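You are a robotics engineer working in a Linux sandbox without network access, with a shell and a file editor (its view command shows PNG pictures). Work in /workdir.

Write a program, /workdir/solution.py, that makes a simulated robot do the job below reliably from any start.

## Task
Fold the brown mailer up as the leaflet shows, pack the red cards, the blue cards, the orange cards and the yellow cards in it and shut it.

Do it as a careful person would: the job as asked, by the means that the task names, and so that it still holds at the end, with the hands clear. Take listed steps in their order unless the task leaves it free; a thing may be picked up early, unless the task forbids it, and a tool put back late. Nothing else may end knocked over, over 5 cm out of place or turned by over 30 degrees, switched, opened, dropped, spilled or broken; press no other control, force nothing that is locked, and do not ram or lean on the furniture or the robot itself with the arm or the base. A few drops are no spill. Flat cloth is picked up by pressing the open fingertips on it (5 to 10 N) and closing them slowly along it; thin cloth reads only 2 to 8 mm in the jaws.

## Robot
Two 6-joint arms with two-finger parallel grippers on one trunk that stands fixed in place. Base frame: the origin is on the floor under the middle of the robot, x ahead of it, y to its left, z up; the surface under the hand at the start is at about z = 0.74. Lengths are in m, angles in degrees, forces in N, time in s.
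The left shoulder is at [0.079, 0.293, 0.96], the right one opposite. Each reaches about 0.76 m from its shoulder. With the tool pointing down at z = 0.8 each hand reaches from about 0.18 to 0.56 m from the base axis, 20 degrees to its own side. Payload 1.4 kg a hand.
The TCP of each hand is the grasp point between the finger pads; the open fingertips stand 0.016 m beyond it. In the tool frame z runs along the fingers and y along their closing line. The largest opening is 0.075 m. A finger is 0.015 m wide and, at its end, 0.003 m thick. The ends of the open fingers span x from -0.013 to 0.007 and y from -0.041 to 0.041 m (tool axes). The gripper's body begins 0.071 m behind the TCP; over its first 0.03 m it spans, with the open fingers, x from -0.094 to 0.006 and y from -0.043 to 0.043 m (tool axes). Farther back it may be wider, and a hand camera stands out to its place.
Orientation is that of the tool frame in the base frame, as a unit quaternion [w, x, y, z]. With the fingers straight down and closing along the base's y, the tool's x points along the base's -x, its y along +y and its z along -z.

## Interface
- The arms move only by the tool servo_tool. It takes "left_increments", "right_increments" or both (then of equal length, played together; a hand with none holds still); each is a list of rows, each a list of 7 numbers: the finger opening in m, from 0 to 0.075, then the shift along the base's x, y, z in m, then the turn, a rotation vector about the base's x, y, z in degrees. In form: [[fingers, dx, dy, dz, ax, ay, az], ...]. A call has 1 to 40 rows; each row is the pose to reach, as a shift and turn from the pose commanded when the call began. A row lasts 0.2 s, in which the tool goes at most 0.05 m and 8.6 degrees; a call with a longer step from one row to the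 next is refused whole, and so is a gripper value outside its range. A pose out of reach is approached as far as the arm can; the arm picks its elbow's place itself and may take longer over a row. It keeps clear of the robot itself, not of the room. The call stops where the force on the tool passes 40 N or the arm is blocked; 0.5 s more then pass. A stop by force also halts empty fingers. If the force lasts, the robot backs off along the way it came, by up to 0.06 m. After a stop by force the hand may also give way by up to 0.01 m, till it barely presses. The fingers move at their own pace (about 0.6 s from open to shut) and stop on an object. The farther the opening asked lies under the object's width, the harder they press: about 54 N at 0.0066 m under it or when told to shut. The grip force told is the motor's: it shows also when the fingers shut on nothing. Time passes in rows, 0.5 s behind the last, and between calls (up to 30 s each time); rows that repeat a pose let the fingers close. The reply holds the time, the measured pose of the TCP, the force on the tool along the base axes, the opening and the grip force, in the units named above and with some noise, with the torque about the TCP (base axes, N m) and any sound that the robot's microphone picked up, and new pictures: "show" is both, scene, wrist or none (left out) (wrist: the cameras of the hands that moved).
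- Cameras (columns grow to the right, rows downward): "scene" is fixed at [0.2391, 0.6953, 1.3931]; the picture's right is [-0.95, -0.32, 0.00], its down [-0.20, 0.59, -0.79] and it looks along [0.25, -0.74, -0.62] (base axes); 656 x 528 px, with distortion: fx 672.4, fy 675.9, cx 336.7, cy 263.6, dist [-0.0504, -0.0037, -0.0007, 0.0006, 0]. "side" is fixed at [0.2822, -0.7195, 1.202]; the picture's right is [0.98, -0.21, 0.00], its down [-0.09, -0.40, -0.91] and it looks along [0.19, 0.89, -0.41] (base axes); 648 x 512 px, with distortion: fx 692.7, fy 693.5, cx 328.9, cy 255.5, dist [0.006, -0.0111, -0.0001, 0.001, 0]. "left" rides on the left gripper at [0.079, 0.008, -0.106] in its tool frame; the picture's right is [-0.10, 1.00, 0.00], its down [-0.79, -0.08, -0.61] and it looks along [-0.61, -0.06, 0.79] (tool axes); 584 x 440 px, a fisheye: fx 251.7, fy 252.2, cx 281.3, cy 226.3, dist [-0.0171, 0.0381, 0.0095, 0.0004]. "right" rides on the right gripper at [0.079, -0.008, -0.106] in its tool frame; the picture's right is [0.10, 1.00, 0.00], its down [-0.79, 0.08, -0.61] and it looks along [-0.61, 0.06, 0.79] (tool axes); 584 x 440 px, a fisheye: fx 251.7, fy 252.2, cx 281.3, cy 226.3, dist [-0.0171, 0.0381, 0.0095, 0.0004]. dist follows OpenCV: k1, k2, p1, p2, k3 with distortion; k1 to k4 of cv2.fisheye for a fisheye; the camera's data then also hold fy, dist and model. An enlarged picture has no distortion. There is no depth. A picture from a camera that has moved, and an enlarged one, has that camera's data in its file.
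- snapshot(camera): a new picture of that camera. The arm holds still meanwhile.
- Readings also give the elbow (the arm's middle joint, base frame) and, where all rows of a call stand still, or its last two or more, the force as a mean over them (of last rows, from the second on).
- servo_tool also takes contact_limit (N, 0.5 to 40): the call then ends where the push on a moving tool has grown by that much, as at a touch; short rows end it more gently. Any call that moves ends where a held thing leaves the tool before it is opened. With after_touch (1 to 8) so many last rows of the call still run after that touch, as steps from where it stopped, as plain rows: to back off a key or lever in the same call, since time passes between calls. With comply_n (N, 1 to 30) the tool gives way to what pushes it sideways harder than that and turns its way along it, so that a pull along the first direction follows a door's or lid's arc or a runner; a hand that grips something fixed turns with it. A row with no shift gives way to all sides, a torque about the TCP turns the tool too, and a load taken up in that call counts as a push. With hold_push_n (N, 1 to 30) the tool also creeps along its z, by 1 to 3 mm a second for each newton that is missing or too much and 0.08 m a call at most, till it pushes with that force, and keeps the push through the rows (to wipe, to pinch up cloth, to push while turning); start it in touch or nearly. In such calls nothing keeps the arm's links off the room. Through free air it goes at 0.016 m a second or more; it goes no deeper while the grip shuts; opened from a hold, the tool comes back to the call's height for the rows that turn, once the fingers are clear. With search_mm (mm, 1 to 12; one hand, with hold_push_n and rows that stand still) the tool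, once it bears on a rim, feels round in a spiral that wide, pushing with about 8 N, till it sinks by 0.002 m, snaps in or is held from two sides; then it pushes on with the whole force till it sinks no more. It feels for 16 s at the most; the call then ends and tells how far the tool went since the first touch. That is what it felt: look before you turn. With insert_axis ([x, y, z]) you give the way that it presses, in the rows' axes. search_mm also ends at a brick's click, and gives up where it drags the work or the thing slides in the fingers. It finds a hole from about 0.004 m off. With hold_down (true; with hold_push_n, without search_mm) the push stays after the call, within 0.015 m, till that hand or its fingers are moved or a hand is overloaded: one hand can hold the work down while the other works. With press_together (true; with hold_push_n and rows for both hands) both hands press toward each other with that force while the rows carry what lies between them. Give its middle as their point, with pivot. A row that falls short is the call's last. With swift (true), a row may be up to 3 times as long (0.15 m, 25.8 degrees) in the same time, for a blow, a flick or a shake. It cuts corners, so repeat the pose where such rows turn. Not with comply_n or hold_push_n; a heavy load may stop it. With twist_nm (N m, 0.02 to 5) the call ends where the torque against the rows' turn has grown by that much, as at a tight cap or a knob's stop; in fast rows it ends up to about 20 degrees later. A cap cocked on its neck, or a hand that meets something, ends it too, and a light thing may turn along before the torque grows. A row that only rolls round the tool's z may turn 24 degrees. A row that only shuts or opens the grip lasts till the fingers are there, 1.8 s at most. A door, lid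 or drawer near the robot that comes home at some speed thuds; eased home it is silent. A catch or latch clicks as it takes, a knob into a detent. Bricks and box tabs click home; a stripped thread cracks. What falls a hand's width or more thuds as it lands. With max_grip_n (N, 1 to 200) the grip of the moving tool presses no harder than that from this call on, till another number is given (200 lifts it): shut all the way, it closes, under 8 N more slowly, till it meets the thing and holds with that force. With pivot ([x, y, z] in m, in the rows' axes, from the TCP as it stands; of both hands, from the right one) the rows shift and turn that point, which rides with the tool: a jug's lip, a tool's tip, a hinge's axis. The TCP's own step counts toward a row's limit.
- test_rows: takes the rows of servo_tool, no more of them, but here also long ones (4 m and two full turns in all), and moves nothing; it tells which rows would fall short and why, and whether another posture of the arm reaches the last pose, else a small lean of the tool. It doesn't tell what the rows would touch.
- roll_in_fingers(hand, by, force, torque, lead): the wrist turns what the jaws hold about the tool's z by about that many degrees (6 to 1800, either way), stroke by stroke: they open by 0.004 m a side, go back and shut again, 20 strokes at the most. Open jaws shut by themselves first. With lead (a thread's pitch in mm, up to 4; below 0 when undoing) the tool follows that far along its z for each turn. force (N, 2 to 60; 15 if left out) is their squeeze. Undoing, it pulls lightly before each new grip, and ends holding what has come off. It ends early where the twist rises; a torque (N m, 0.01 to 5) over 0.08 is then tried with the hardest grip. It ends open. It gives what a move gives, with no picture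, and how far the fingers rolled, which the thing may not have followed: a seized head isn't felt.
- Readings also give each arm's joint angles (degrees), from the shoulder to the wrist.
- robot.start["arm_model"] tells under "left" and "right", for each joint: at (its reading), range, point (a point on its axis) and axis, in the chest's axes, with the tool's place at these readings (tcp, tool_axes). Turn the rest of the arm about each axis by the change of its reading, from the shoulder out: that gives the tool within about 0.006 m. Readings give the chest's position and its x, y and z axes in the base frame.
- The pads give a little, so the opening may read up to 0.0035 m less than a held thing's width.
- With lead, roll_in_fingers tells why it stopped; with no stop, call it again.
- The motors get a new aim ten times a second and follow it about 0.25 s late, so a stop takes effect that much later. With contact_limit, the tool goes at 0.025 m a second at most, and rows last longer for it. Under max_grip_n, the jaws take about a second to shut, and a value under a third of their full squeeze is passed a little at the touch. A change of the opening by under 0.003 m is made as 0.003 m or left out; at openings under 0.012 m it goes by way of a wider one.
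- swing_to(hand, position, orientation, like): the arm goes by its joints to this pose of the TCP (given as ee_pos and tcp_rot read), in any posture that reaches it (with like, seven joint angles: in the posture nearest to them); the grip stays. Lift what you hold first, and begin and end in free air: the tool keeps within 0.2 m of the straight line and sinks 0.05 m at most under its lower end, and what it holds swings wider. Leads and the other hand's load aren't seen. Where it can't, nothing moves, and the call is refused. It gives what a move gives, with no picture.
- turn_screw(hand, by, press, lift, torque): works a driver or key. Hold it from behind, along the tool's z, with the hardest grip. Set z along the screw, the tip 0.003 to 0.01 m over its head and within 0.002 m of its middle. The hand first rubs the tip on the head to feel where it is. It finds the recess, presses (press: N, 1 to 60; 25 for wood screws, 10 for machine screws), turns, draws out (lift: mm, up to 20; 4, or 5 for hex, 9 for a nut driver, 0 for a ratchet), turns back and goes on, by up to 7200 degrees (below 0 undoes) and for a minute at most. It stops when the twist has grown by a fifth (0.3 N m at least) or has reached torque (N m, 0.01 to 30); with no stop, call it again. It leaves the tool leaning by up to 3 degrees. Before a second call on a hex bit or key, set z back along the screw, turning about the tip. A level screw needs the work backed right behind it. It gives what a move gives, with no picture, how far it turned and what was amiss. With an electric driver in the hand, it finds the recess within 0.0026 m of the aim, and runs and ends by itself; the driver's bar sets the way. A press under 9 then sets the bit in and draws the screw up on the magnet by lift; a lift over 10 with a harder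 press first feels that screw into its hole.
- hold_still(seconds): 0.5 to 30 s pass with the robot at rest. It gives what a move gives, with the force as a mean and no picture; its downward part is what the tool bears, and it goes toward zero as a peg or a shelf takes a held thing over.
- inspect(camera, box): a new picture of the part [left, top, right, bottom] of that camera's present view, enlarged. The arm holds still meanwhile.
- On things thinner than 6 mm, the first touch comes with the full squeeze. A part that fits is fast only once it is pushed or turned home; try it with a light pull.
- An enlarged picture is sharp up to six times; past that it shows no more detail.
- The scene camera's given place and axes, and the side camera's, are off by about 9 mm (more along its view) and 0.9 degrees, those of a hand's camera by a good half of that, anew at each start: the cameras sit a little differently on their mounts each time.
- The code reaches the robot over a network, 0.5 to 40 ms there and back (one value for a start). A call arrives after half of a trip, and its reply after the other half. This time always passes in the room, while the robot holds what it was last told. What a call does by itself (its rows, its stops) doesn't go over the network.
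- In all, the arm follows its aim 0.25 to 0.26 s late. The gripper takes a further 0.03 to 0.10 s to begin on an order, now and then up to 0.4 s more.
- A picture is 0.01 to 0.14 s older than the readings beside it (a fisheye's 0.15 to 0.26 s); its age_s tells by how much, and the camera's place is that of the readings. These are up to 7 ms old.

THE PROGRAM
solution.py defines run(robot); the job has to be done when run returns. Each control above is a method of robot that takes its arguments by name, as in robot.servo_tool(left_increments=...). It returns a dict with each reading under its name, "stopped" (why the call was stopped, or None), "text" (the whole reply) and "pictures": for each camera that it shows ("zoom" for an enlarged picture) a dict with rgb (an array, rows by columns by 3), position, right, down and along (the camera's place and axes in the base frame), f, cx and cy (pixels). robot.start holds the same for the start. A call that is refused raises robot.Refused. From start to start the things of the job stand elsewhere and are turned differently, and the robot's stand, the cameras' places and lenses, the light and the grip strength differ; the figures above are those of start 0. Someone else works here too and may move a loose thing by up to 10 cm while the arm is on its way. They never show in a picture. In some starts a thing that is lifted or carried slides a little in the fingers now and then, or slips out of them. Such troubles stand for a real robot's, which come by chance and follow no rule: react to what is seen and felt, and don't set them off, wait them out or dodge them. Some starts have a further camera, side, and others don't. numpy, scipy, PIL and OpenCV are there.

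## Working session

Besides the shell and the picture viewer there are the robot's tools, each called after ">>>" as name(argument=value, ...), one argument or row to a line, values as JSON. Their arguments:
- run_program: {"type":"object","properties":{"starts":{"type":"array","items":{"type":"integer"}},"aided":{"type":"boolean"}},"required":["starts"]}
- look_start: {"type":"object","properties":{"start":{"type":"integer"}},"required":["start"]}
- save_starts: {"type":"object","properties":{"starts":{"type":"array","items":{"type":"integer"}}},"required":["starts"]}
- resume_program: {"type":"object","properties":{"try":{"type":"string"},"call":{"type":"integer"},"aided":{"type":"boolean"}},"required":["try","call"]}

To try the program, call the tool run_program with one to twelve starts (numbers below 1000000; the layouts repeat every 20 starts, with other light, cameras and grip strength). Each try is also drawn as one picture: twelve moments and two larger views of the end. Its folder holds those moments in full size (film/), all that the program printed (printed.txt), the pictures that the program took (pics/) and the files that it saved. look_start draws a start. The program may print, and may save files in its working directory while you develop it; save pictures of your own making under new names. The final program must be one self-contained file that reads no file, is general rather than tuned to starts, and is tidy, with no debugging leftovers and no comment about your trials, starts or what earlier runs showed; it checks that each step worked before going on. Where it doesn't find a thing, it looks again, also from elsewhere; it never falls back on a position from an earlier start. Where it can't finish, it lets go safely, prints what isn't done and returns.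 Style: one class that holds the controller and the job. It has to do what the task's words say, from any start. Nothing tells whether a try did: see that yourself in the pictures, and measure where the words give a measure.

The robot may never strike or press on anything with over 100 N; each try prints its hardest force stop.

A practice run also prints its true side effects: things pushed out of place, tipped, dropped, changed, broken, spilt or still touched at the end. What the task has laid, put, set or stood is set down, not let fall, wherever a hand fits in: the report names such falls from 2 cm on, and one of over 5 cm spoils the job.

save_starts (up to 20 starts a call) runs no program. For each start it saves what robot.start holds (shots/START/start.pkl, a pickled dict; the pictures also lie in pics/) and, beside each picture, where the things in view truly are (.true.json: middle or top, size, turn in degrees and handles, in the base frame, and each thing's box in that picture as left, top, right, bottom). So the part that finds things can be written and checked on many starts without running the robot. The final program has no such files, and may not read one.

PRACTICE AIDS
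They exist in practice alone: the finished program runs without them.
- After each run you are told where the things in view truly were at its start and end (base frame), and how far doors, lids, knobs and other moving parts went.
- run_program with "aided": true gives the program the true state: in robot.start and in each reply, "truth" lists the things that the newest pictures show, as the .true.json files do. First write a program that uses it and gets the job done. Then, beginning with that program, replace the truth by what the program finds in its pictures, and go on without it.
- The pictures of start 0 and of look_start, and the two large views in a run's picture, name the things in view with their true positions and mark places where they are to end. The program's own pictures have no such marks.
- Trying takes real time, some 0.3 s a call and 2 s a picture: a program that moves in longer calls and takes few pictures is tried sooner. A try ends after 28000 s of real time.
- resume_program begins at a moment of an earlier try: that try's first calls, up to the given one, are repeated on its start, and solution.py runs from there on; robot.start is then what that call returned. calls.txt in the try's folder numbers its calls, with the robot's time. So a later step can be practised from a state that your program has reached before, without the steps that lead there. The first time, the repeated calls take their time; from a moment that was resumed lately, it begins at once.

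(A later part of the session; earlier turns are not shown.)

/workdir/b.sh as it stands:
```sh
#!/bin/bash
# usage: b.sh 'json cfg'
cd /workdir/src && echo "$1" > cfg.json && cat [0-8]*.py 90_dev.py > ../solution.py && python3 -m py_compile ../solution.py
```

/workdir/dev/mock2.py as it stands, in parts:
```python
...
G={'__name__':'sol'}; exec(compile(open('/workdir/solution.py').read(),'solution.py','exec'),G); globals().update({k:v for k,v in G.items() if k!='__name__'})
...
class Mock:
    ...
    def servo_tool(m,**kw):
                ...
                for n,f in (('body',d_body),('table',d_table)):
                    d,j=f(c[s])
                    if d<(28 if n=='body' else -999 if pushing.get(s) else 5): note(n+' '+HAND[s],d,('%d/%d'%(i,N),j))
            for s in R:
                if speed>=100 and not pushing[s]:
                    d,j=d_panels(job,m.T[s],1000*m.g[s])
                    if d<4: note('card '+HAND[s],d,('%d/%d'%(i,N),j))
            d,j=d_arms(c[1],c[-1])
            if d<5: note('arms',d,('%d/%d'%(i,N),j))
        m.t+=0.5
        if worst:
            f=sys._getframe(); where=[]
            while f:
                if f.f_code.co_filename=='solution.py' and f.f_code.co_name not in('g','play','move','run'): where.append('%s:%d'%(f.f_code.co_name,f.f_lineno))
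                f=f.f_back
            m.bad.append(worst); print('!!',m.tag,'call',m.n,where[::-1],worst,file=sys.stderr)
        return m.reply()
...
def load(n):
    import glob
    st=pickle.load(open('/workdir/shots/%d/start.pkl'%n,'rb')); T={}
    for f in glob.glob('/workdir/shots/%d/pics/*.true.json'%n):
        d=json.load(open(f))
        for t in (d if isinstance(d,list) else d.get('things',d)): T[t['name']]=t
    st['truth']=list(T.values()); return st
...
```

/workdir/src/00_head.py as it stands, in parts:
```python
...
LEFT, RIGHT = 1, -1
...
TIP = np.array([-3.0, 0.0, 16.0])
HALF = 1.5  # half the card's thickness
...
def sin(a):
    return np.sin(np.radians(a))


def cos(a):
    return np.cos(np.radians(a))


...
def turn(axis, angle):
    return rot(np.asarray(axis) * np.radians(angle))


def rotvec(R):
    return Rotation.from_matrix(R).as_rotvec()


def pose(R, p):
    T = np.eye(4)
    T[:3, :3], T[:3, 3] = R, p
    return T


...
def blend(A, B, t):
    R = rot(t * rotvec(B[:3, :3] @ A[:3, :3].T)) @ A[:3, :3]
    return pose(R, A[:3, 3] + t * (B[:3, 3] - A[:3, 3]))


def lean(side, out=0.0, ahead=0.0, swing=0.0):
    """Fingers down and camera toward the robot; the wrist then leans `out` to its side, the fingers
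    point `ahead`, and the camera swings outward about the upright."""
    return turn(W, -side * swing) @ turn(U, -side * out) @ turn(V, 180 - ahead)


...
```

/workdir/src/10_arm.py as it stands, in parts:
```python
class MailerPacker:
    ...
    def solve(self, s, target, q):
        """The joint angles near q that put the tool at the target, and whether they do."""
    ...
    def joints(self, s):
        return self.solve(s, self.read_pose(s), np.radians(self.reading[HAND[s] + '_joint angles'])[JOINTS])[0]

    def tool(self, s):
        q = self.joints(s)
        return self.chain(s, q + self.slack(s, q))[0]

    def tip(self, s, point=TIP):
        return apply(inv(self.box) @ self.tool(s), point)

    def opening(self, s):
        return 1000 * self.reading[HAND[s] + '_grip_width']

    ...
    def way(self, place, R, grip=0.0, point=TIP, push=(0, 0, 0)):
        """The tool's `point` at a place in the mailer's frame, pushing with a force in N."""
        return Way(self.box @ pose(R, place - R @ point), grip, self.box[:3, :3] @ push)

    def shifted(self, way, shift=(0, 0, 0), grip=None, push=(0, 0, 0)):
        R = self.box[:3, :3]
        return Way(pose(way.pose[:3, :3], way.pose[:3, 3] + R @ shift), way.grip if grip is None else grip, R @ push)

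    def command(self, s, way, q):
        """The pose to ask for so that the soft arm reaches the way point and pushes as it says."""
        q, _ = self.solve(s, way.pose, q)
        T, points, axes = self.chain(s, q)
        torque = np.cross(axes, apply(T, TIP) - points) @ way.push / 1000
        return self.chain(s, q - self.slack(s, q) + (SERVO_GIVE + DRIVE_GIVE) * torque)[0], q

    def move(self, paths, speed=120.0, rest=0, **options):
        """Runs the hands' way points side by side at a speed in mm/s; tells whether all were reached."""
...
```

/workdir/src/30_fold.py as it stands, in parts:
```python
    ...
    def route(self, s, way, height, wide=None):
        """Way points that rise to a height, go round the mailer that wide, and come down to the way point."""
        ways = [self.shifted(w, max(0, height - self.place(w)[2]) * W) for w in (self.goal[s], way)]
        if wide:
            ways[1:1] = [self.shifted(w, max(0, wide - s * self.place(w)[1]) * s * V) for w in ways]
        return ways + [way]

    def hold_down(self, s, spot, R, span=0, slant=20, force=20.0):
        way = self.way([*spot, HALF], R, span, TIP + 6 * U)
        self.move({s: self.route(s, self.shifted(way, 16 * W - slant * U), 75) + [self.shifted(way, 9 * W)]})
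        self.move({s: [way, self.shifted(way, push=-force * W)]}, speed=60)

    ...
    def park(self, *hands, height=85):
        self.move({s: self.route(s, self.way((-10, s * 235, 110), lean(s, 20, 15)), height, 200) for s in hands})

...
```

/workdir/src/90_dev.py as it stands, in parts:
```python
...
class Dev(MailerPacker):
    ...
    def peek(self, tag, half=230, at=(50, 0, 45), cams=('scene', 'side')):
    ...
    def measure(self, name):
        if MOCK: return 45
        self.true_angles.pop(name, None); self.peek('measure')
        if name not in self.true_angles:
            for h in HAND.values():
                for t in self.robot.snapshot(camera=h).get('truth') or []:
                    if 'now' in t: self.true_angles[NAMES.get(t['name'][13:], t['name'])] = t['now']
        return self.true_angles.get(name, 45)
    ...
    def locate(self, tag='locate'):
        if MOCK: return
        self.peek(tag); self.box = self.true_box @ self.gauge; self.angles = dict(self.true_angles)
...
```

>>> resume_program(
  try="025_start14",
  call=37,
  aided=true,
)

```text
start 14: the program ran to its end; ended at 141 s after 52 calls; force stops 0; side effects: mailer is still touched; picture: runs/029_start14/film.png
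truly, at the start (base frame, m): brown mailer middle [0.387, -0.012, 0.741], turned -91.0 degrees; red cards middle [0.493, 0.213, 0.749], turned 0.0 degrees; brown mailer inside top [0.391, -0.012, 0.743], turned -91.0 degrees; blue cards middle [0.595, -0.2, 0.749], turned 2.0 degrees; orange cards middle [0.585, 0.191, 0.749], turned 10.0 degrees; yellow cards middle [0.673, -0.243, 0.749], turned -17.0 degrees; pink ticket roll middle [0.288, -0.433, 0.755], turned -65.0 degrees; pink ticket roll middle [0.36, -0.432, 0.755], turned -15.0 degrees; pink ticket roll middle [0.422, -0.388, 0.755], turned 10.0 degrees; pink ticket roll middle [0.284, -0.36, 0.755], turned -90.0 degrees; pink ticket roll middle [0.356, -0.358, 0.755], turned -40.0 degrees; peg stand middle [0.547, -0.39, 0.767], turned -90.0 degrees; brown mailer right inner wall middle [0.384, -0.198, 0.741], turned to 0.0 degrees (shut 90.0, open 0.0); brown mailer left inner wall middle [0.391, 0.175, 0.741], turned to 0.0 degrees (shut 90.0, open 0.0); brown mailer right wall top middle [0.385, -0.167, 0.741], turned to 0.0 degrees (shut 90.0, open 0.0); brown mailer left wall top middle [0.39, 0.143, 0.741], turned to 0.0 degrees (shut 90.0, open 0.0)
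truly, at the end (base frame, m): brown mailer middle [0.416, 0.007, 0.741], turned -91.0 degrees; red cards middle [0.502, 0.213, 0.749], turned 2.0 degrees; brown mailer inside top [0.42, 0.007, 0.743], turned -91.0 degrees; blue cards middle [0.595, -0.2, 0.749], turned 2.0 degrees; orange cards middle [0.585, 0.191, 0.749], turned 10.0 degrees; yellow cards middle [0.673, -0.243, 0.749], turned -17.0 degrees; brown mailer front wall middle [0.323, 0.008, 0.742], turned to 0.0 degrees (shut 90.0, open 0.0); brown mailer back wall middle [0.507, 0.005, 0.752], turned to 20.5 degrees (shut 90.0, open 0.0); brown mailer left front ear middle [0.326, 0.126, 0.742], turned to 0.0 degrees (shut 90.0, open 0.0); brown mailer right outer wall middle [0.414, -0.116, 0.742], turned to 0.0 degrees (shut 90.0, open 0.0); brown mailer left outer wall middle [0.418, 0.129, 0.742], turned to 0.0 degrees (shut 90.0, open 0.0); brown mailer right back ear middle [0.504, -0.113, 0.751], turned to 0.0 degrees (shut 90.0, open 0.0); brown mailer left back ear middle [0.508, 0.124, 0.751], turned to 0.0 degrees (shut 90.0, open 0.0); brown mailer right wall top middle [0.414, -0.148, 0.742], turned to 0.0 degrees (shut 90.0, open 0.0); brown mailer right front ear middle [0.323, -0.11, 0.742], turned to 0.0 degrees (shut 90.0, open 0.0); brown mailer lid middle [0.593, 0.004, 0.783], turned to -0.8 degrees (shut 90.0, open 0.0)
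truly, parts that move: brown mailer right inner wall turns from 90 (shut) to 0 (open) degrees: 0 at the start, 0 to 0 on the way, -0 at the end; brown mailer left inner wall turns from 90 (shut) to 0 (open) degrees: 0 at the start, 0 to 0 on the way, -0 at the end; brown mailer right wall top turns from 90 (shut) to 0 (open) degrees: 0 at the start, 0 to 0 on the way, 0 at the end; brown mailer left wall top turns from 90 (shut) to 0 (open) degrees: 0 at the start, 0 to 0 on the way, -0 at the end; brown mailer right lid wing turns from 90 (shut) to 0 (open) degrees: 81 at the start, 81 to 81 on the way, 81 at the end; brown mailer left lid wing turns from 90 (shut) to 0 (open) degrees: 92.5 at the start, 86.2 to 92.5 on the way, 89.8 at the end; brown mailer lid turns from 90 (shut) to 0 (open) degrees: 0 at the start, -0.8 to 8.8 on the way, -0.8 at the end; brown mailer tuck flap turns from 90 (shut) to 0 (open) degrees: 0.1 at the start, 0.1 to 0.1 on the way, 0.1 at the end
#39 t69 locate: wL 92 wR 81 off [-0.1 -0.   0. ] -0.0 tilt 0
wing grip 2.6
#46 t86 swung: back 58 lid 9 wL 86 off [-15.8   0.1   0. ] 10.0 tilt 0
#53 t96 lid: back 21 wL 90 off [-7.  -0.9  0. ] 4.3 tilt 0
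#55 t96 locate: back 21 wL 90 off [-7.  -0.9  0. ] 4.3 tilt 0
#61 t104 locate:  off [-3.1 -3.3  0. ] 0.7 tilt 0
== checkpoint slid call 61
NOTE 67 ['stopped in row 7 (left hand): the arm was blocked (hand on something outside); the commanded pose is now the measured one']
NOTE 69 ['right hand out of reach, approached as far as the arm can: row 1 (row 1: the arm would meet the other arm; short by 0.022 m and 4.0 degrees)']
69 10 25 12 3 fl 1.6 reach 2.3 124/-19.8
#71 t121 measure: back 20 front 1 off [14.1 -0.8  0. ] -1.5 tilt 0
NOTE 74 ['stopped in row 8 (left hand): the arm was blocked (arm near the other arm); the commanded pose is now the measured one']
75 10 25 15 3 fl 2.1 reach -41.8
#77 t128 measure: back 20 front 1 lid -1 off [14.8 -0.3  0. ] -1.3 tilt 0
NOTE 80 ['left hand out of reach, approached as far as the arm can: row 8 (row 8: the arm would meet the other arm; short by 0.01 m and 2.0 degrees)', 'right hand out of reach, approached as far as the arm can: row 8 (row 8: the arm would meet the other arm; short by 0.012 m and 2.0 degrees)']
81 5 25 15 3 fl 1.1 reach -19.2
#83 t135 measure: back 20 front 1 lid -1 off [14.7 -0.3  0. ] -1.4 tilt 0
NOTE 86 ['stopped in row 6 (left hand): the arm was blocked (arm near the other arm); the commanded pose is now the measured one']
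87 10 25 18 3 fl 5.5 reach -40.7
#89 t141 measure: back 20 lid -1 off [15.   0.4  0. ] -1.5 tilt 0
```

```bash
cd /workdir; sed -i "s/if d<5: note('arms'/if d<40: note('arms'/" dev/mock2.py; python3 dev/mock2.py 14; sed -n 60,75p runs/029_start14/calls.txt | cut -c1-200
```

```text
dry run done: 31 calls 57 s
60 103.5 s inspect
61 103.6 s inspect
62 108.0 s servo_tool
63 109.7 s servo_tool
64 113.9 s servo_tool
65 114.6 s servo_tool
66 116.6 s servo_tool
67 118.4 s servo_tool
68 120.2 s servo_tool
69 120.9 s servo_tool
70 121.0 s inspect
71 121.0 s inspect
72 122.4 s servo_tool
73 124.3 s servo_tool
74 126.3 s servo_tool
75 128.1 s servo_tool!! 14 call 20 [] {'arms': (35, ('4/9', (11, 8)))}
!! 14 call 21 [] {'arms': (23, ('1/2', (8, 19)))}
!! 14 call 23 [] {'arms': (20, ('1/2', (8, 19)))}
!! 14 call 25 [] {'arms': (17, ('1/2', (8, 19)))}
!! 14 call 27 [] {'arms': (15, ('1/2', (8, 19)))}
!! 14 call 29 [] {'arms': (13, ('1/2', (8, 19)))}
!! 14 call 31 [] {'arms': (19, ('0/7', (8, 19)))}
```

View /workdir/runs/029_start14/film.png

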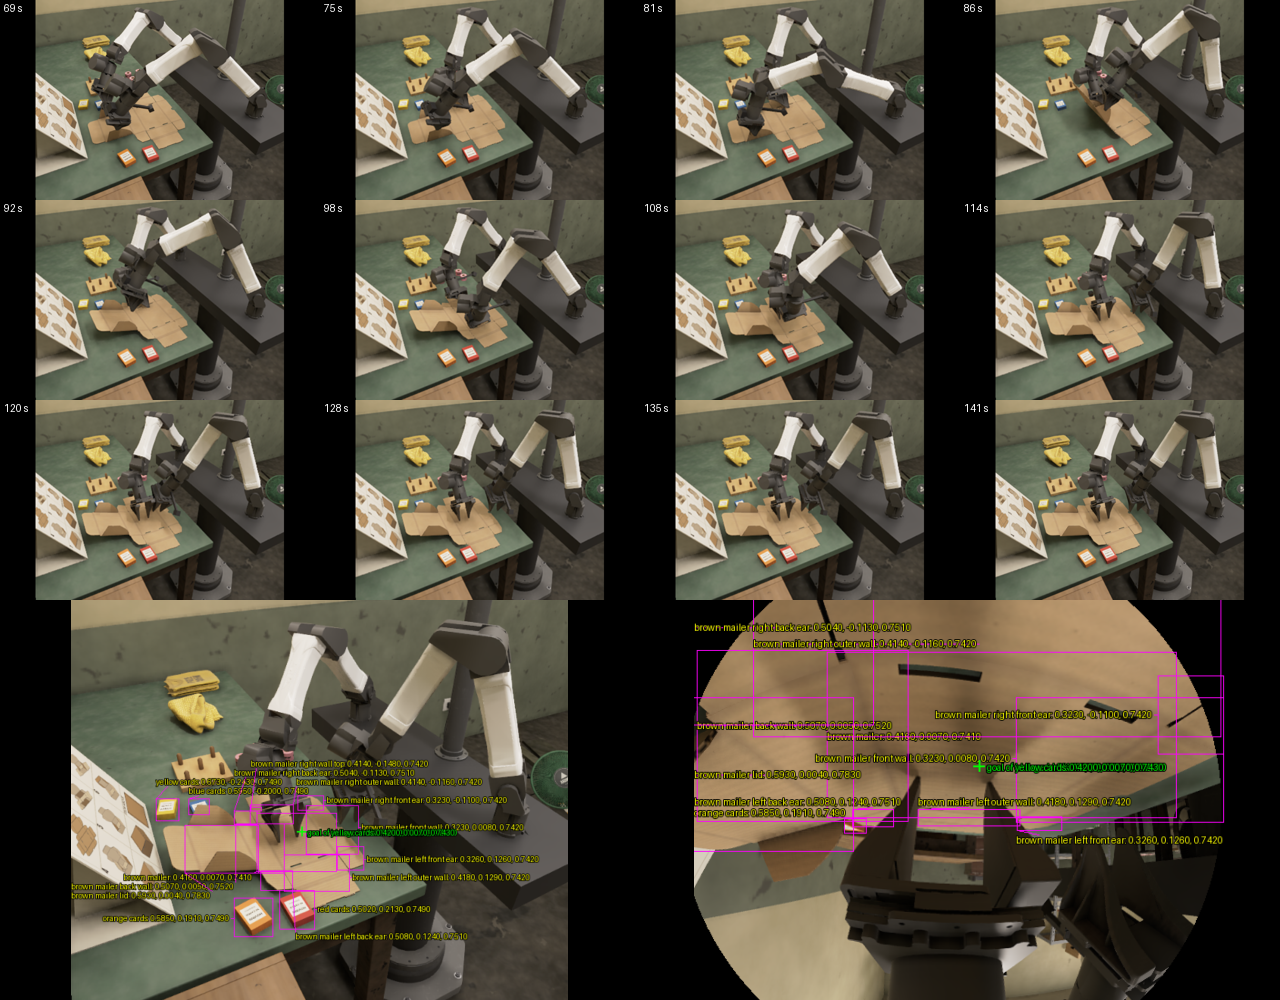

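```bash
cd /workdir; cat > tmp/c2.py <<'E'
exec(open('/workdir/dev/mock2.py').read().split("if __name__")[0])
G['DRIVE_GIVE'][:]=np.radians([0.0, 0.04, 0.14, 0.5, 0.5, 0.5])
m=Mock(load(14)); j=m.k; j.box=pose(np.eye(3),[395,10,741.5])
def off(s,place,R,push,g=40):
    w=j.way(np.array(place,float),R,g,TIP,np.array(push,float)); q=j.joints(s)
    for t in np.linspace(0,1,12): q,_=j.solve(s,blend(j.tool(s),w.pose,t),q)
    a,_=j.command(s,w,q); b,_=j.command(s,w._replace(push=0*W),q); qa,_=j.solve(s,a,q); qb,_=j.solve(s,b,q)
    d=a[:3,3]-b[:3,3]
    print(s,place,push,'shift',d.round(1),np.linalg.norm(d).round(1),'turn',np.degrees(rotvec(a[:3,:3]@b[:3,:3].T)).round(1),'dq',np.degrees(qa-qb).round(1))
off(-1,(32,0,0),lean(-1,0,36,90),(0,0,-28))
off(-1,(32,0,0),lean(-1,0,36,90),(-6.6,0,-28))
off(-1,(-10,-55,0),lean(-1,35,0),(0,0,-28))
off(1,(-122,24,0),lean(1,-10,25,93),(9,0,-1.5))
off(1,(-122,24,0),lean(1,-10,25,93),(12,0,-1.5))
off(1,(0,213,0),lean(1,10,22,-3),(0,-6,-1.5))
off(1,(200,130,0),lean(1,10,33,-3),(0,-6,-1.5))
off(1,(-122,24,0),lean(1,0,0,0),(9,0,-1.5))
E
python3 tmp/c2.py
```

```text
-1 (32, 0, 0) (0, 0, -28) shift [-97.6 -94.9 -95.8] 166.5 turn [-22.4  17.6  -1.6] dq [ 0.   9.7  6.3 10.9  9.4 -0. ]
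-1 (32, 0, 0) (-6.6, 0, -28) shift [-152.9 -105.7  -91.4] 207.1 turn [-25.3  29.1  -0.4] dq [ 1.5 10.6  8.3 18.6  5.1  1.6]
-1 (-10, -55, 0) (0, 0, -28) shift [-55.  -73.4 -84.9] 125.0 turn [-22.1   6.5   1. ] dq [ 0.   8.   4.6  3.4 17.6 -3.8]
1 (-122, 24, 0) (9, 0, -1.5) shift [ 55.4 -12.8  26.4] 62.7 turn [ -3.  -12.3   3.9] dq [-1.7 -0.6 -2.  -7.4  7.5 -2. ]
1 (-122, 24, 0) (12, 0, -1.5) shift [ 74.4 -16.8  39.1] 85.7 turn [ -4.2 -16.6   5.5] dq [ -2.3  -0.9  -2.7 -10.2  10.   -2.7]
1 (0, 213, 0) (0, -6, -1.5) shift [ -3.6 -26.4   3.3] 26.8 turn [-6.   0.5 -2.8] dq [ 1.4  0.2 -0.1 -0.7 -6.   1.3]
1 (200, 130, 0) (0, -6, -1.5) shift [ -9.5 -39.8   1.6] 41.0 turn [-5.7  0.7 -4.8] dq [ 2.3  0.3 -0.1 -1.2 -6.   1.3]
1 (-122, 24, 0) (9, 0, -1.5) shift [ 63.7 -19.    8.4] 67.0 turn [ -3.7 -13.6   2.6] dq [-1.7 -0.7 -2.1 -9.5  7.1 -0. ]
```

```bash
cd /workdir; sed -i "s/if d<40: note('arms'/if d<22: note('arms'/" dev/mock2.py; cat > src/x1.txt <<'E'
def trial(s,tilt,ahead,F,roll,down=4,sw=2,steps=(5,10,15,20,28,38),g=40,L=57.7):
    inward=U; edge=np.array([-121.7,s*30,0])
    R=lean(s,-tilt,ahead,90+sw); pad=TIP-V*g/2*np.sign(inward@R[:,1])+U*6
    at=lambda out,up,push=(0,0,0),a=0: j.way(edge-out*inward+up*W,turn(V,a)@R,g,pad,push)
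    j.move({s:[at(8,10)]})
    j.move({s:[at(8,-HALF),at(8,-HALF,-4*W)]},speed=25,rest=2); fl=j.tip(s,pad)[2]
    j.move({s:[at(0,fl,-down*W),at(0,fl,F*inward-down*W)]},speed=30,rest=2); t0=j.tip(s,pad); out=[]; reach=(edge-t0)@inward; rr=-99
    if reach>-16:
      for a in steps:
        j.move({s:at(-2-L*(1-cos(a)),fl+L*sin(a),F*(cos(a/2)*inward-sin(a/2)*W)+1.5*W,roll*a)},speed=30); d=j.tip(s,pad)-t0; rr=np.hypot(d[2],L-d@inward)-L; an=np.degrees(np.arctan2(d[2],L-d@inward)); out.append('%.0f/%.1f'%(an,rr))
        if rr<-8 or an>a+12: rr=-99; break
    j.move({s:[j.shifted(j.goal[s]),at(12,24)]},speed=60)
    print(j.robot.n,tilt,ahead,F,roll,down,'fl %.1f reach %.1f'%(fl,reach),*out)
    return rr>-8
s=LEFT
j.hold_down(-s,(32,-s*30),lean(-s,0,36,90),44,force=28)
j.move({s:j.route(s,j.way((-130,30,12),lean(s,-5,15,93),40),75)})
for a in ((2,8,7,0),(2,8,7,1),(-4,8,7,1),(-4,8,7,1.4),(2,25,7,0),(-4,25,7,1.2),(2,8,7,-0.4,8),(8,8,7,0,8),(8,25,12,0.5,2)):
    if trial(s,*a) and j.measure('front')>5: break
j.peek('end')
E
./b.sh '{"cal":14,"resume":["029_start14","slid"],"before":["j.box=pose(np.eye(3),[395,10,741.5])"],"steps":["exec(open(\"/workdir/src/x1.txt\").read())"]}'; python3 dev/mock2.py 14
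```

```text
dry run done: 13 calls 24 s
```

>>> resume_program(
  try="029_start14",
  call=61,
  aided=true,
)

```text
start 14: the program ran to its end; ended at 198 s after 79 calls; force stops 1, the hardest at 40 N; side effects: mailer is still touched; picture: runs/030_start14/film.png
truly, at the start (base frame, m): brown mailer middle [0.387, -0.012, 0.741], turned -91.0 degrees; red cards middle [0.493, 0.213, 0.749], turned 0.0 degrees; brown mailer inside top [0.391, -0.012, 0.743], turned -91.0 degrees; blue cards middle [0.595, -0.2, 0.749], turned 2.0 degrees; orange cards middle [0.585, 0.191, 0.749], turned 10.0 degrees; yellow cards middle [0.673, -0.243, 0.749], turned -17.0 degrees; pink ticket roll middle [0.288, -0.433, 0.755], turned -65.0 degrees; pink ticket roll middle [0.36, -0.432, 0.755], turned -15.0 degrees; pink ticket roll middle [0.422, -0.388, 0.755], turned 10.0 degrees; pink ticket roll middle [0.284, -0.36, 0.755], turned -90.0 degrees; pink ticket roll middle [0.356, -0.358, 0.755], turned -40.0 degrees; peg stand middle [0.547, -0.39, 0.767], turned -90.0 degrees; brown mailer right inner wall middle [0.384, -0.198, 0.741], turned to 0.0 degrees (shut 90.0, open 0.0); brown mailer left inner wall middle [0.391, 0.175, 0.741], turned to 0.0 degrees (shut 90.0, open 0.0); brown mailer right wall top middle [0.385, -0.167, 0.741], turned to 0.0 degrees (shut 90.0, open 0.0); brown mailer left wall top middle [0.39, 0.143, 0.741], turned to 0.0 degrees (shut 90.0, open 0.0)
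truly, at the end (base frame, m): brown mailer middle [0.414, 0.004, 0.741], turned -94.0 degrees; red cards middle [0.514, 0.212, 0.749], turned 9.0 degrees; brown mailer inside top [0.418, 0.003, 0.743], turned -94.0 degrees; blue cards middle [0.595, -0.2, 0.749], turned 2.0 degrees; orange cards middle [0.585, 0.191, 0.749], turned 10.0 degrees; yellow cards middle [0.673, -0.243, 0.749], turned -17.0 degrees; brown mailer front wall middle [0.321, 0.01, 0.742], turned to 0.0 degrees (shut 90.0, open 0.0); brown mailer back wall middle [0.505, -0.003, 0.752], turned to 20.9 degrees (shut 90.0, open 0.0); brown mailer right outer wall middle [0.405, -0.119, 0.742], turned to 0.1 degrees (shut 90.0, open 0.0); brown mailer left front ear middle [0.331, 0.128, 0.742], turned to 0.1 degrees (shut 90.0, open 0.0); brown mailer right back ear middle [0.495, -0.121, 0.751], turned to 0.0 degrees (shut 90.0, open 0.0); brown mailer right wall top middle [0.403, -0.151, 0.742], turned to -0.0 degrees (shut 90.0, open 0.0); brown mailer right front ear middle [0.314, -0.108, 0.742], turned to 0.0 degrees (shut 90.0, open 0.0); brown mailer right inner wall middle [0.4, -0.183, 0.742], turned to -0.0 degrees (shut 90.0, open 0.0); brown mailer lid middle [0.59, -0.009, 0.784], turned to -0.5 degrees (shut 90.0, open 0.0); brown mailer left outer wall middle [0.423, 0.126, 0.742], turned to 0.2 degrees (shut 90.0, open 0.0)
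truly, parts that move: brown mailer right inner wall turns from 90 (shut) to 0 (open) degrees: 0 at the start, 0 to 0 on the way, -0 at the end; brown mailer left inner wall turns from 90 (shut) to 0 (open) degrees: 0 at the start, 0 to 0 on the way, -0 at the end; brown mailer right wall top turns from 90 (shut) to 0 (open) degrees: 0 at the start, 0 to 0 on the way, -0 at the end; brown mailer left wall top turns from 90 (shut) to 0 (open) degrees: 0 at the start, 0 to 0 on the way, 0 at the end; brown mailer right lid wing turns from 90 (shut) to 0 (open) degrees: 81 at the start, 72.7 to 81 on the way, 72.7 at the end; brown mailer left lid wing turns from 90 (shut) to 0 (open) degrees: 92.5 at the start, 86.2 to 92.5 on the way, 89.8 at the end; brown mailer lid turns from 90 (shut) to 0 (open) degrees: 0 at the start, -0.5 to 8.8 on the way, -0.5 at the end; brown mailer tuck flap turns from 90 (shut) to 0 (open) degrees: 0.1 at the start, 0.1 to 0.1 on the way, 0.1 at the end
m would meet the other arm; short by 0.009 m and 1.0 degrees)']
NOTE 89 ['left hand out of reach, approached as far as the arm can: row 1 (row 1: the arm would meet the other arm; short by 0.008 m and 1.0 degrees)']
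NOTE 90 ['left hand out of reach, approached as far as the arm can: row 1 (row 1: the arm would meet the other arm; short by 0.007 m and 2.0 degrees)']
NOTE 91 ['left hand out of reach, approached as far as the arm can: row 1 (row 1: the arm would meet the other arm; short by 0.005 m and 2.0 degrees)']
NOTE 92 ['left hand out of reach, approached as far as the arm can: row 1 (row 1: the arm would meet the other arm; short by 0.005 m and 3.0 degrees)']
93 -4 8 7 1 4 fl 17.2 reach -16.0 0/0.1 0/0.1 0/0.1 0/0.1 0/0.1 0/0.1
#95 t144 measure: back 21 off [ 1.  -0.6  0. ] -0.3 tilt 0
NOTE 98 ['left hand out of reach, approached as far as the arm can: row 4 (row 4: the arm would meet the other arm; short by 0.018 m and 4.0 degrees)']
NOTE 99 ['left hand out of reach, approached as far as the arm can: row 1 (row 1: the arm would meet the other arm; short by 0.017 m and 1.0 degrees)']
NOTE 100 ['left hand out of reach, approached as far as the arm can: row 1 (row 1: the arm would meet the other arm; short by 0.011 m and 1.0 degrees)']
NOTE 101 ['left hand out of reach, approached as far as the arm can: row 1 (row 1: the arm would meet the other arm; short by 0.007 m and 2.0 degrees)']
NOTE 102 ['left hand out of reach, approached as far as the arm can: row 1 (row 1: the arm would meet the other arm; short by 0.006 m and 2.0 degrees)']
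NOTE 103 ['left hand out of reach, approached as far as the arm can: row 1 (row 1: the arm would meet the other arm; short by 0.005 m and 3.0 degrees)']
NOTE 104 ['left hand out of reach, approached as far as the arm can: row 1 (row 1: the arm would meet the other arm; short by 0.004 m and 3.0 degrees)']
105 -4 8 7 1.4 4 fl 4.0 reach -4.8 -1/-4.5 -1/-4.6 -1/-4.6 -1/-4.6 -1/-4.6 -1/-4.6
#107 t154 measure: back 21 off [ 1.  -0.6  0. ] -0.3 tilt 0
115 2 25 7 0 4 fl 1.1 reach -5.9 1/-1.0 2/-1.2 5/-1.2 72/-29.7
119 -4 25 7 1.2 4 fl 4.8 reach -48.5
128 2 8 7 -0.4 8 fl -0.2 reach 0.5 1/-7.3 2/-7.3 5/-7.1 9/-6.7 70/-23.9
133 8 8 7 0 8 fl -0.1 reach 1.3 4/-9.0
NOTE 136 ['stopped in row 8 (right hand): the force on the tool passed its limit at 40 N (the readings are from after the stop); the commanded pose is now the measured one']
138 8 25 12 0.5 2 fl 0.6 reach -3.0 127/-18.9
#140 t198 end: back 21 off [12.8 -2.   0. ] -4.8 tilt 0
```

```bash
cd /workdir; grep -v "out of reach" runs/030_start14/printed.txt | cut -c1-200; grep -c "out of reach" runs/030_start14/printed.txt;  grep "out of reach" runs/030_start14/printed.txt | head -3 | cut -c1-200
```

```text
71 2 8 7 0 4 fl 0.9 reach -4.1 4/-1.0 8/-1.1 62/-27.3
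81 2 8 7 1 4 fl 1.0 reach -4.8 7/-1.1 8/-1.1 8/-1.1 8/-1.1 8/-1.1 8/-1.1
#83 t134 measure: back 21 off [ 1.  -0.3  0. ] -0.3 tilt 0
93 -4 8 7 1 4 fl 17.2 reach -16.0 0/0.1 0/0.1 0/0.1 0/0.1 0/0.1 0/0.1
#95 t144 measure: back 21 off [ 1.  -0.6  0. ] -0.3 tilt 0
105 -4 8 7 1.4 4 fl 4.0 reach -4.8 -1/-4.5 -1/-4.6 -1/-4.6 -1/-4.6 -1/-4.6 -1/-4.6
#107 t154 measure: back 21 off [ 1.  -0.6  0. ] -0.3 tilt 0
115 2 25 7 0 4 fl 1.1 reach -5.9 1/-1.0 2/-1.2 5/-1.2 72/-29.7
119 -4 25 7 1.2 4 fl 4.8 reach -48.5
128 2 8 7 -0.4 8 fl -0.2 reach 0.5 1/-7.3 2/-7.3 5/-7.1 9/-6.7 70/-23.9
133 8 8 7 0 8 fl -0.1 reach 1.3 4/-9.0
NOTE 136 ['stopped in row 8 (right hand): the force on the tool passed its limit at 40 N (the readings are from after the stop); the commanded pose is now the measured one']
138 8 25 12 0.5 2 fl 0.6 reach -3.0 127/-18.9
#140 t198 end: back 21 off [12.8 -2.   0. ] -4.8 tilt 0
20
NOTE 76 ['left hand out of reach, approached as far as the arm can: row 2 (row 2: the arm would meet the other arm; short by 0.003 m and 5.0 degrees)']
NOTE 77 ['left hand out of reach, approached as far as the arm can: row 1 (row 1: the arm would meet the other arm; short by 0.019 m and 1.0 degrees)']
NOTE 78 ['left hand out of reach, approached as far as the arm can: row 1 (row 1: the arm would meet the other arm; short by 0.011 m and 1.0 degrees)']
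```

View /workdir/runs/030_start14/film.png

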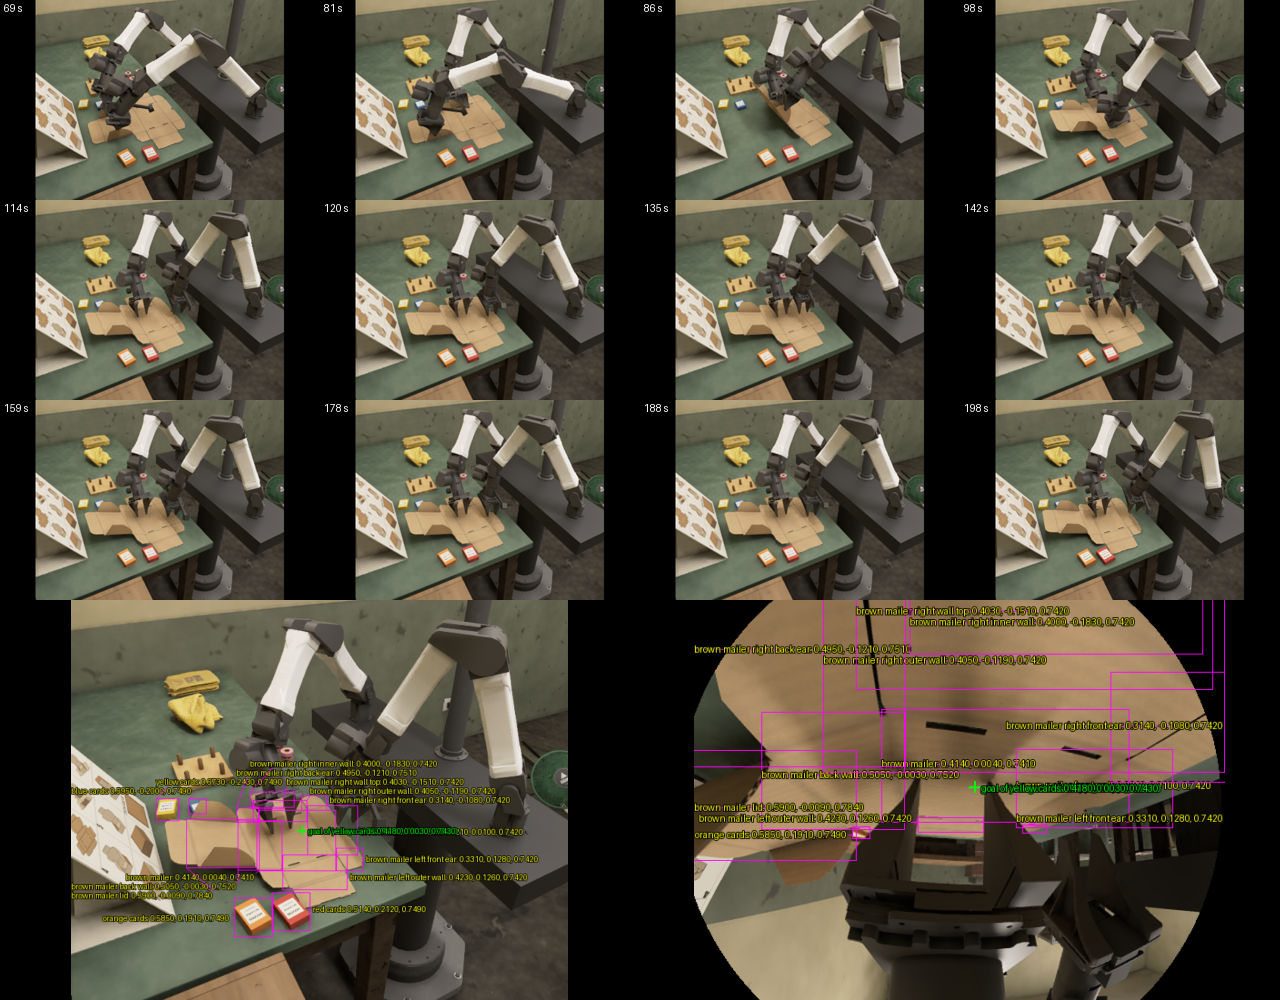

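```bash
cd /workdir; cat > src/x1.txt <<'E'
def pinch(s,edge,inward,R,L,down,squeeze,angle,extra=5):
    k=np.sign(inward@R[:,1]); axis=np.cross(W,inward); crease=edge+L*inward; foot=edge+70*inward+HALF*W; corner=6*U if R[2,0]<-0.1 else 0*U
    def at(a,g,push=(0,0,0),more=0,up=0):
        d=foot-(crease+L*(sin(a)*W-cos(a)*inward)-HALF*W); span=np.linalg.norm(d); roll=np.degrees(np.arctan2(-d[2],d@inward))
        return j.way(foot+up*W,turn(axis,roll+more)@R,g,TIP+corner+k*V*(75 if g==75 else span)/2,push)
    j.move({s:j.route(s,at(0,75,up=10),0 if j.goal[s].grip==75 else 75)})
    j.move({s:[at(0,75),at(0,75,-down*W)]},speed=50,rest=1)
    p=lambda sg: j.tip(s,TIP+corner+sg*k*V*j.opening(s)/2)
    out=['down',p(1),p(-1)]
    j.move({s:at(0,30,-down*W)},speed=400,rest=7,max_grip_n=squeeze); out+=['g %.1f'%j.opening(s),p(1),p(-1)]
    print(j.robot.n,down,squeeze,*out); out=[]
    for a in np.arange(8,angle+1,8):
        if j.opening(s)<45: break
        j.move({s:at(a,30,-down*W,extra)},speed=50); out.append('%d: g%.1f h%.1f u%.1f'%(a,j.opening(s),p(-1)[2],(p(1)-foot)@inward))
    print('   ',*out)
    j.peek('held')
    j.move({s:[j.shifted(j.goal[s],grip=75)]},speed=100,rest=2,max_grip_n=200)
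    j.move({s:[j.shifted(j.goal[s],30*W),at(0,75,up=35)]},speed=100)
s=LEFT
j.park(RIGHT)
for down,sq,ahead in ((20,12,5),(28,18,5),(28,18,20),(32,26,5)):
    pinch(s,np.array([-121.7,35,0]),U,lean(s,0,ahead,90),57.7,down,sq,48)
    j.locate()
    if j.measure('front')>6: break
E
./b.sh '{"cal":14,"resume":["029_start14","slid"],"before":["j.box=pose(np.eye(3),[395,10,741.5])"],"steps":["exec(open(\"/workdir/src/x1.txt\").read())"]}'; python3 dev/mock2.py 14
```

```text
dry run done: 6 calls 15 s
```

>>> resume_program(
  try="029_start14",
  call=61,
  aided=true,
)

```text
start 14: the program ran to its end; ended at 141 s after 33 calls; force stops 1, the hardest at 59 N; side effects: none; picture: runs/031_start14/film.png
truly, at the start (base frame, m): brown mailer middle [0.387, -0.012, 0.741], turned -91.0 degrees; red cards middle [0.493, 0.213, 0.749], turned 0.0 degrees; brown mailer inside top [0.391, -0.012, 0.743], turned -91.0 degrees; blue cards middle [0.595, -0.2, 0.749], turned 2.0 degrees; orange cards middle [0.585, 0.191, 0.749], turned 10.0 degrees; yellow cards middle [0.673, -0.243, 0.749], turned -17.0 degrees; pink ticket roll middle [0.288, -0.433, 0.755], turned -65.0 degrees; pink ticket roll middle [0.36, -0.432, 0.755], turned -15.0 degrees; pink ticket roll middle [0.422, -0.388, 0.755], turned 10.0 degrees; pink ticket roll middle [0.284, -0.36, 0.755], turned -90.0 degrees; pink ticket roll middle [0.356, -0.358, 0.755], turned -40.0 degrees; peg stand middle [0.547, -0.39, 0.767], turned -90.0 degrees; brown mailer right inner wall middle [0.384, -0.198, 0.741], turned to 0.0 degrees (shut 90.0, open 0.0); brown mailer left inner wall middle [0.391, 0.175, 0.741], turned to 0.0 degrees (shut 90.0, open 0.0); brown mailer right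 wall top middle [0.385, -0.167, 0.741], turned to 0.0 degrees (shut 90.0, open 0.0); brown mailer left wall top middle [0.39, 0.143, 0.741], turned to 0.0 degrees (shut 90.0, open 0.0)
truly, at the end (base frame, m): brown mailer middle [0.41, 0.003, 0.741], turned -85.0 degrees; red cards middle [0.493, 0.213, 0.749], turned 0.0 degrees; brown mailer inside top [0.414, 0.004, 0.743], turned -85.0 degrees; blue cards middle [0.595, -0.2, 0.749], turned 2.0 degrees; orange cards middle [0.585, 0.191, 0.749], turned 10.0 degrees; yellow cards middle [0.673, -0.243, 0.749], turned -17.0 degrees; brown mailer front wall middle [0.319, -0.004, 0.75], turned to 17.6 degrees (shut 90.0, open 0.0); brown mailer left front ear middle [0.311, 0.114, 0.75], turned to 0.0 degrees (shut 90.0, open 0.0); brown mailer left outer wall middle [0.401, 0.126, 0.742], turned to 0.0 degrees (shut 90.0, open 0.0); brown mailer right inner wall middle [0.425, -0.183, 0.742], turned to 0.0 degrees (shut 90.0, open 0.0); brown mailer left wall top middle [0.398, 0.158, 0.742], turned to -0.0 degrees (shut 90.0, open 0.0); brown mailer right wall top middle [0.423, -0.151, 0.742], turned to 0.0 degrees (shut 90.0, open 0.0); brown mailer left inner wall middle [0.396, 0.19, 0.742], turned to -0.0 degrees (shut 90.0, open 0.0); brown mailer right front ear middle [0.33, -0.122, 0.75], turned to 0.0 degrees (shut 90.0, open 0.0); brown mailer right outer wall middle [0.42, -0.119, 0.742], turned to 0.1 degrees (shut 90.0, open 0.0); pink ticket roll middle [0.356, -0.358, 0.755], turned -40.0 degrees
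truly, parts that move: brown mailer right inner wall turns from 90 (shut) to 0 (open) degrees: 0 at the start, 0 to 0 on the way, 0 at the end; brown mailer left inner wall turns from 90 (shut) to 0 (open) degrees: 0 at the start, 0 to 0 on the way, -0 at the end; brown mailer right wall top turns from 90 (shut) to 0 (open) degrees: 0 at the start, 0 to 0 on the way, 0 at the end; brown mailer left wall top turns from 90 (shut) to 0 (open) degrees: 0 at the start, 0 to 0 on the way, -0 at the end; brown mailer right outer wall turns from 90 (shut) to 0 (open) degrees: 0 at the start, 0 to 0.1 on the way, 0.1 at the end; brown mailer left outer wall turns from 90 (shut) to 0 (open) degrees: 0 at the start, 0 to 0.1 on the way, 0 at the end; brown mailer right front ear turns from 90 (shut) to 0 (open) degrees: 0 at the start, 0 to 0 on the way, 0 at the end; brown mailer left front ear turns from 90 (shut) to 0 (open) degrees: 0 at the start, 0 to 0 on the way, 0 at the end
65 20 12 down [-55.4  34.5   0.2] [-130.2   34.2   -2.1] g 67.3 [-58.   35.    0.1] [-125.3   35.    -2.1]
    8: g66.9 h8.4 u-4.3 16: g66.0 h15.4 u-3.6 24: g47.3 h15.1 u-3.9 32: g32.3 h12.1 u-4.3
#71 t120 held: back 21 front 4 off [-2.1 -0.1  0. ] 0.2 tilt 0
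#75 t123 locate: front 4 off [-2.2  0.2  0. ] 0.1 tilt 0
#77 t123 measure: front 4 off [-0.  0.  0.] 0.0 tilt 0
80 28 18 down [-56.2  36.3  -2.2] [-131.    36.2   -4. ] g 69.7 [-59.2  36.8  -2.4] [-128.9   36.7   -4.1]
NOTE 86 ['stopped in row 2 (left hand): the force on the tool passed its limit at 59 N (the readings are from after the stop); the commanded pose is now the measured one']
    8: g68.4 h7.9 u-4.3 16: g68.0 h14.6 u-2.7 24: g65.6 h20.7 u-3.0 32: g62.0 h25.6 u-4.9 40: g56.1 h29.0 u-10.5 48: g48.2 h35.2 u-16.2
#88 t137 held: front 18 off [ 2.9 -2.1  0. ] 3.0 tilt 0
#92 t140 locate: front 18 off [11.2 -4.2  0. ] 3.9 tilt 0
#94 t140 measure: front 18 off [-0.  0.  0.] -0.0 tilt 0
```

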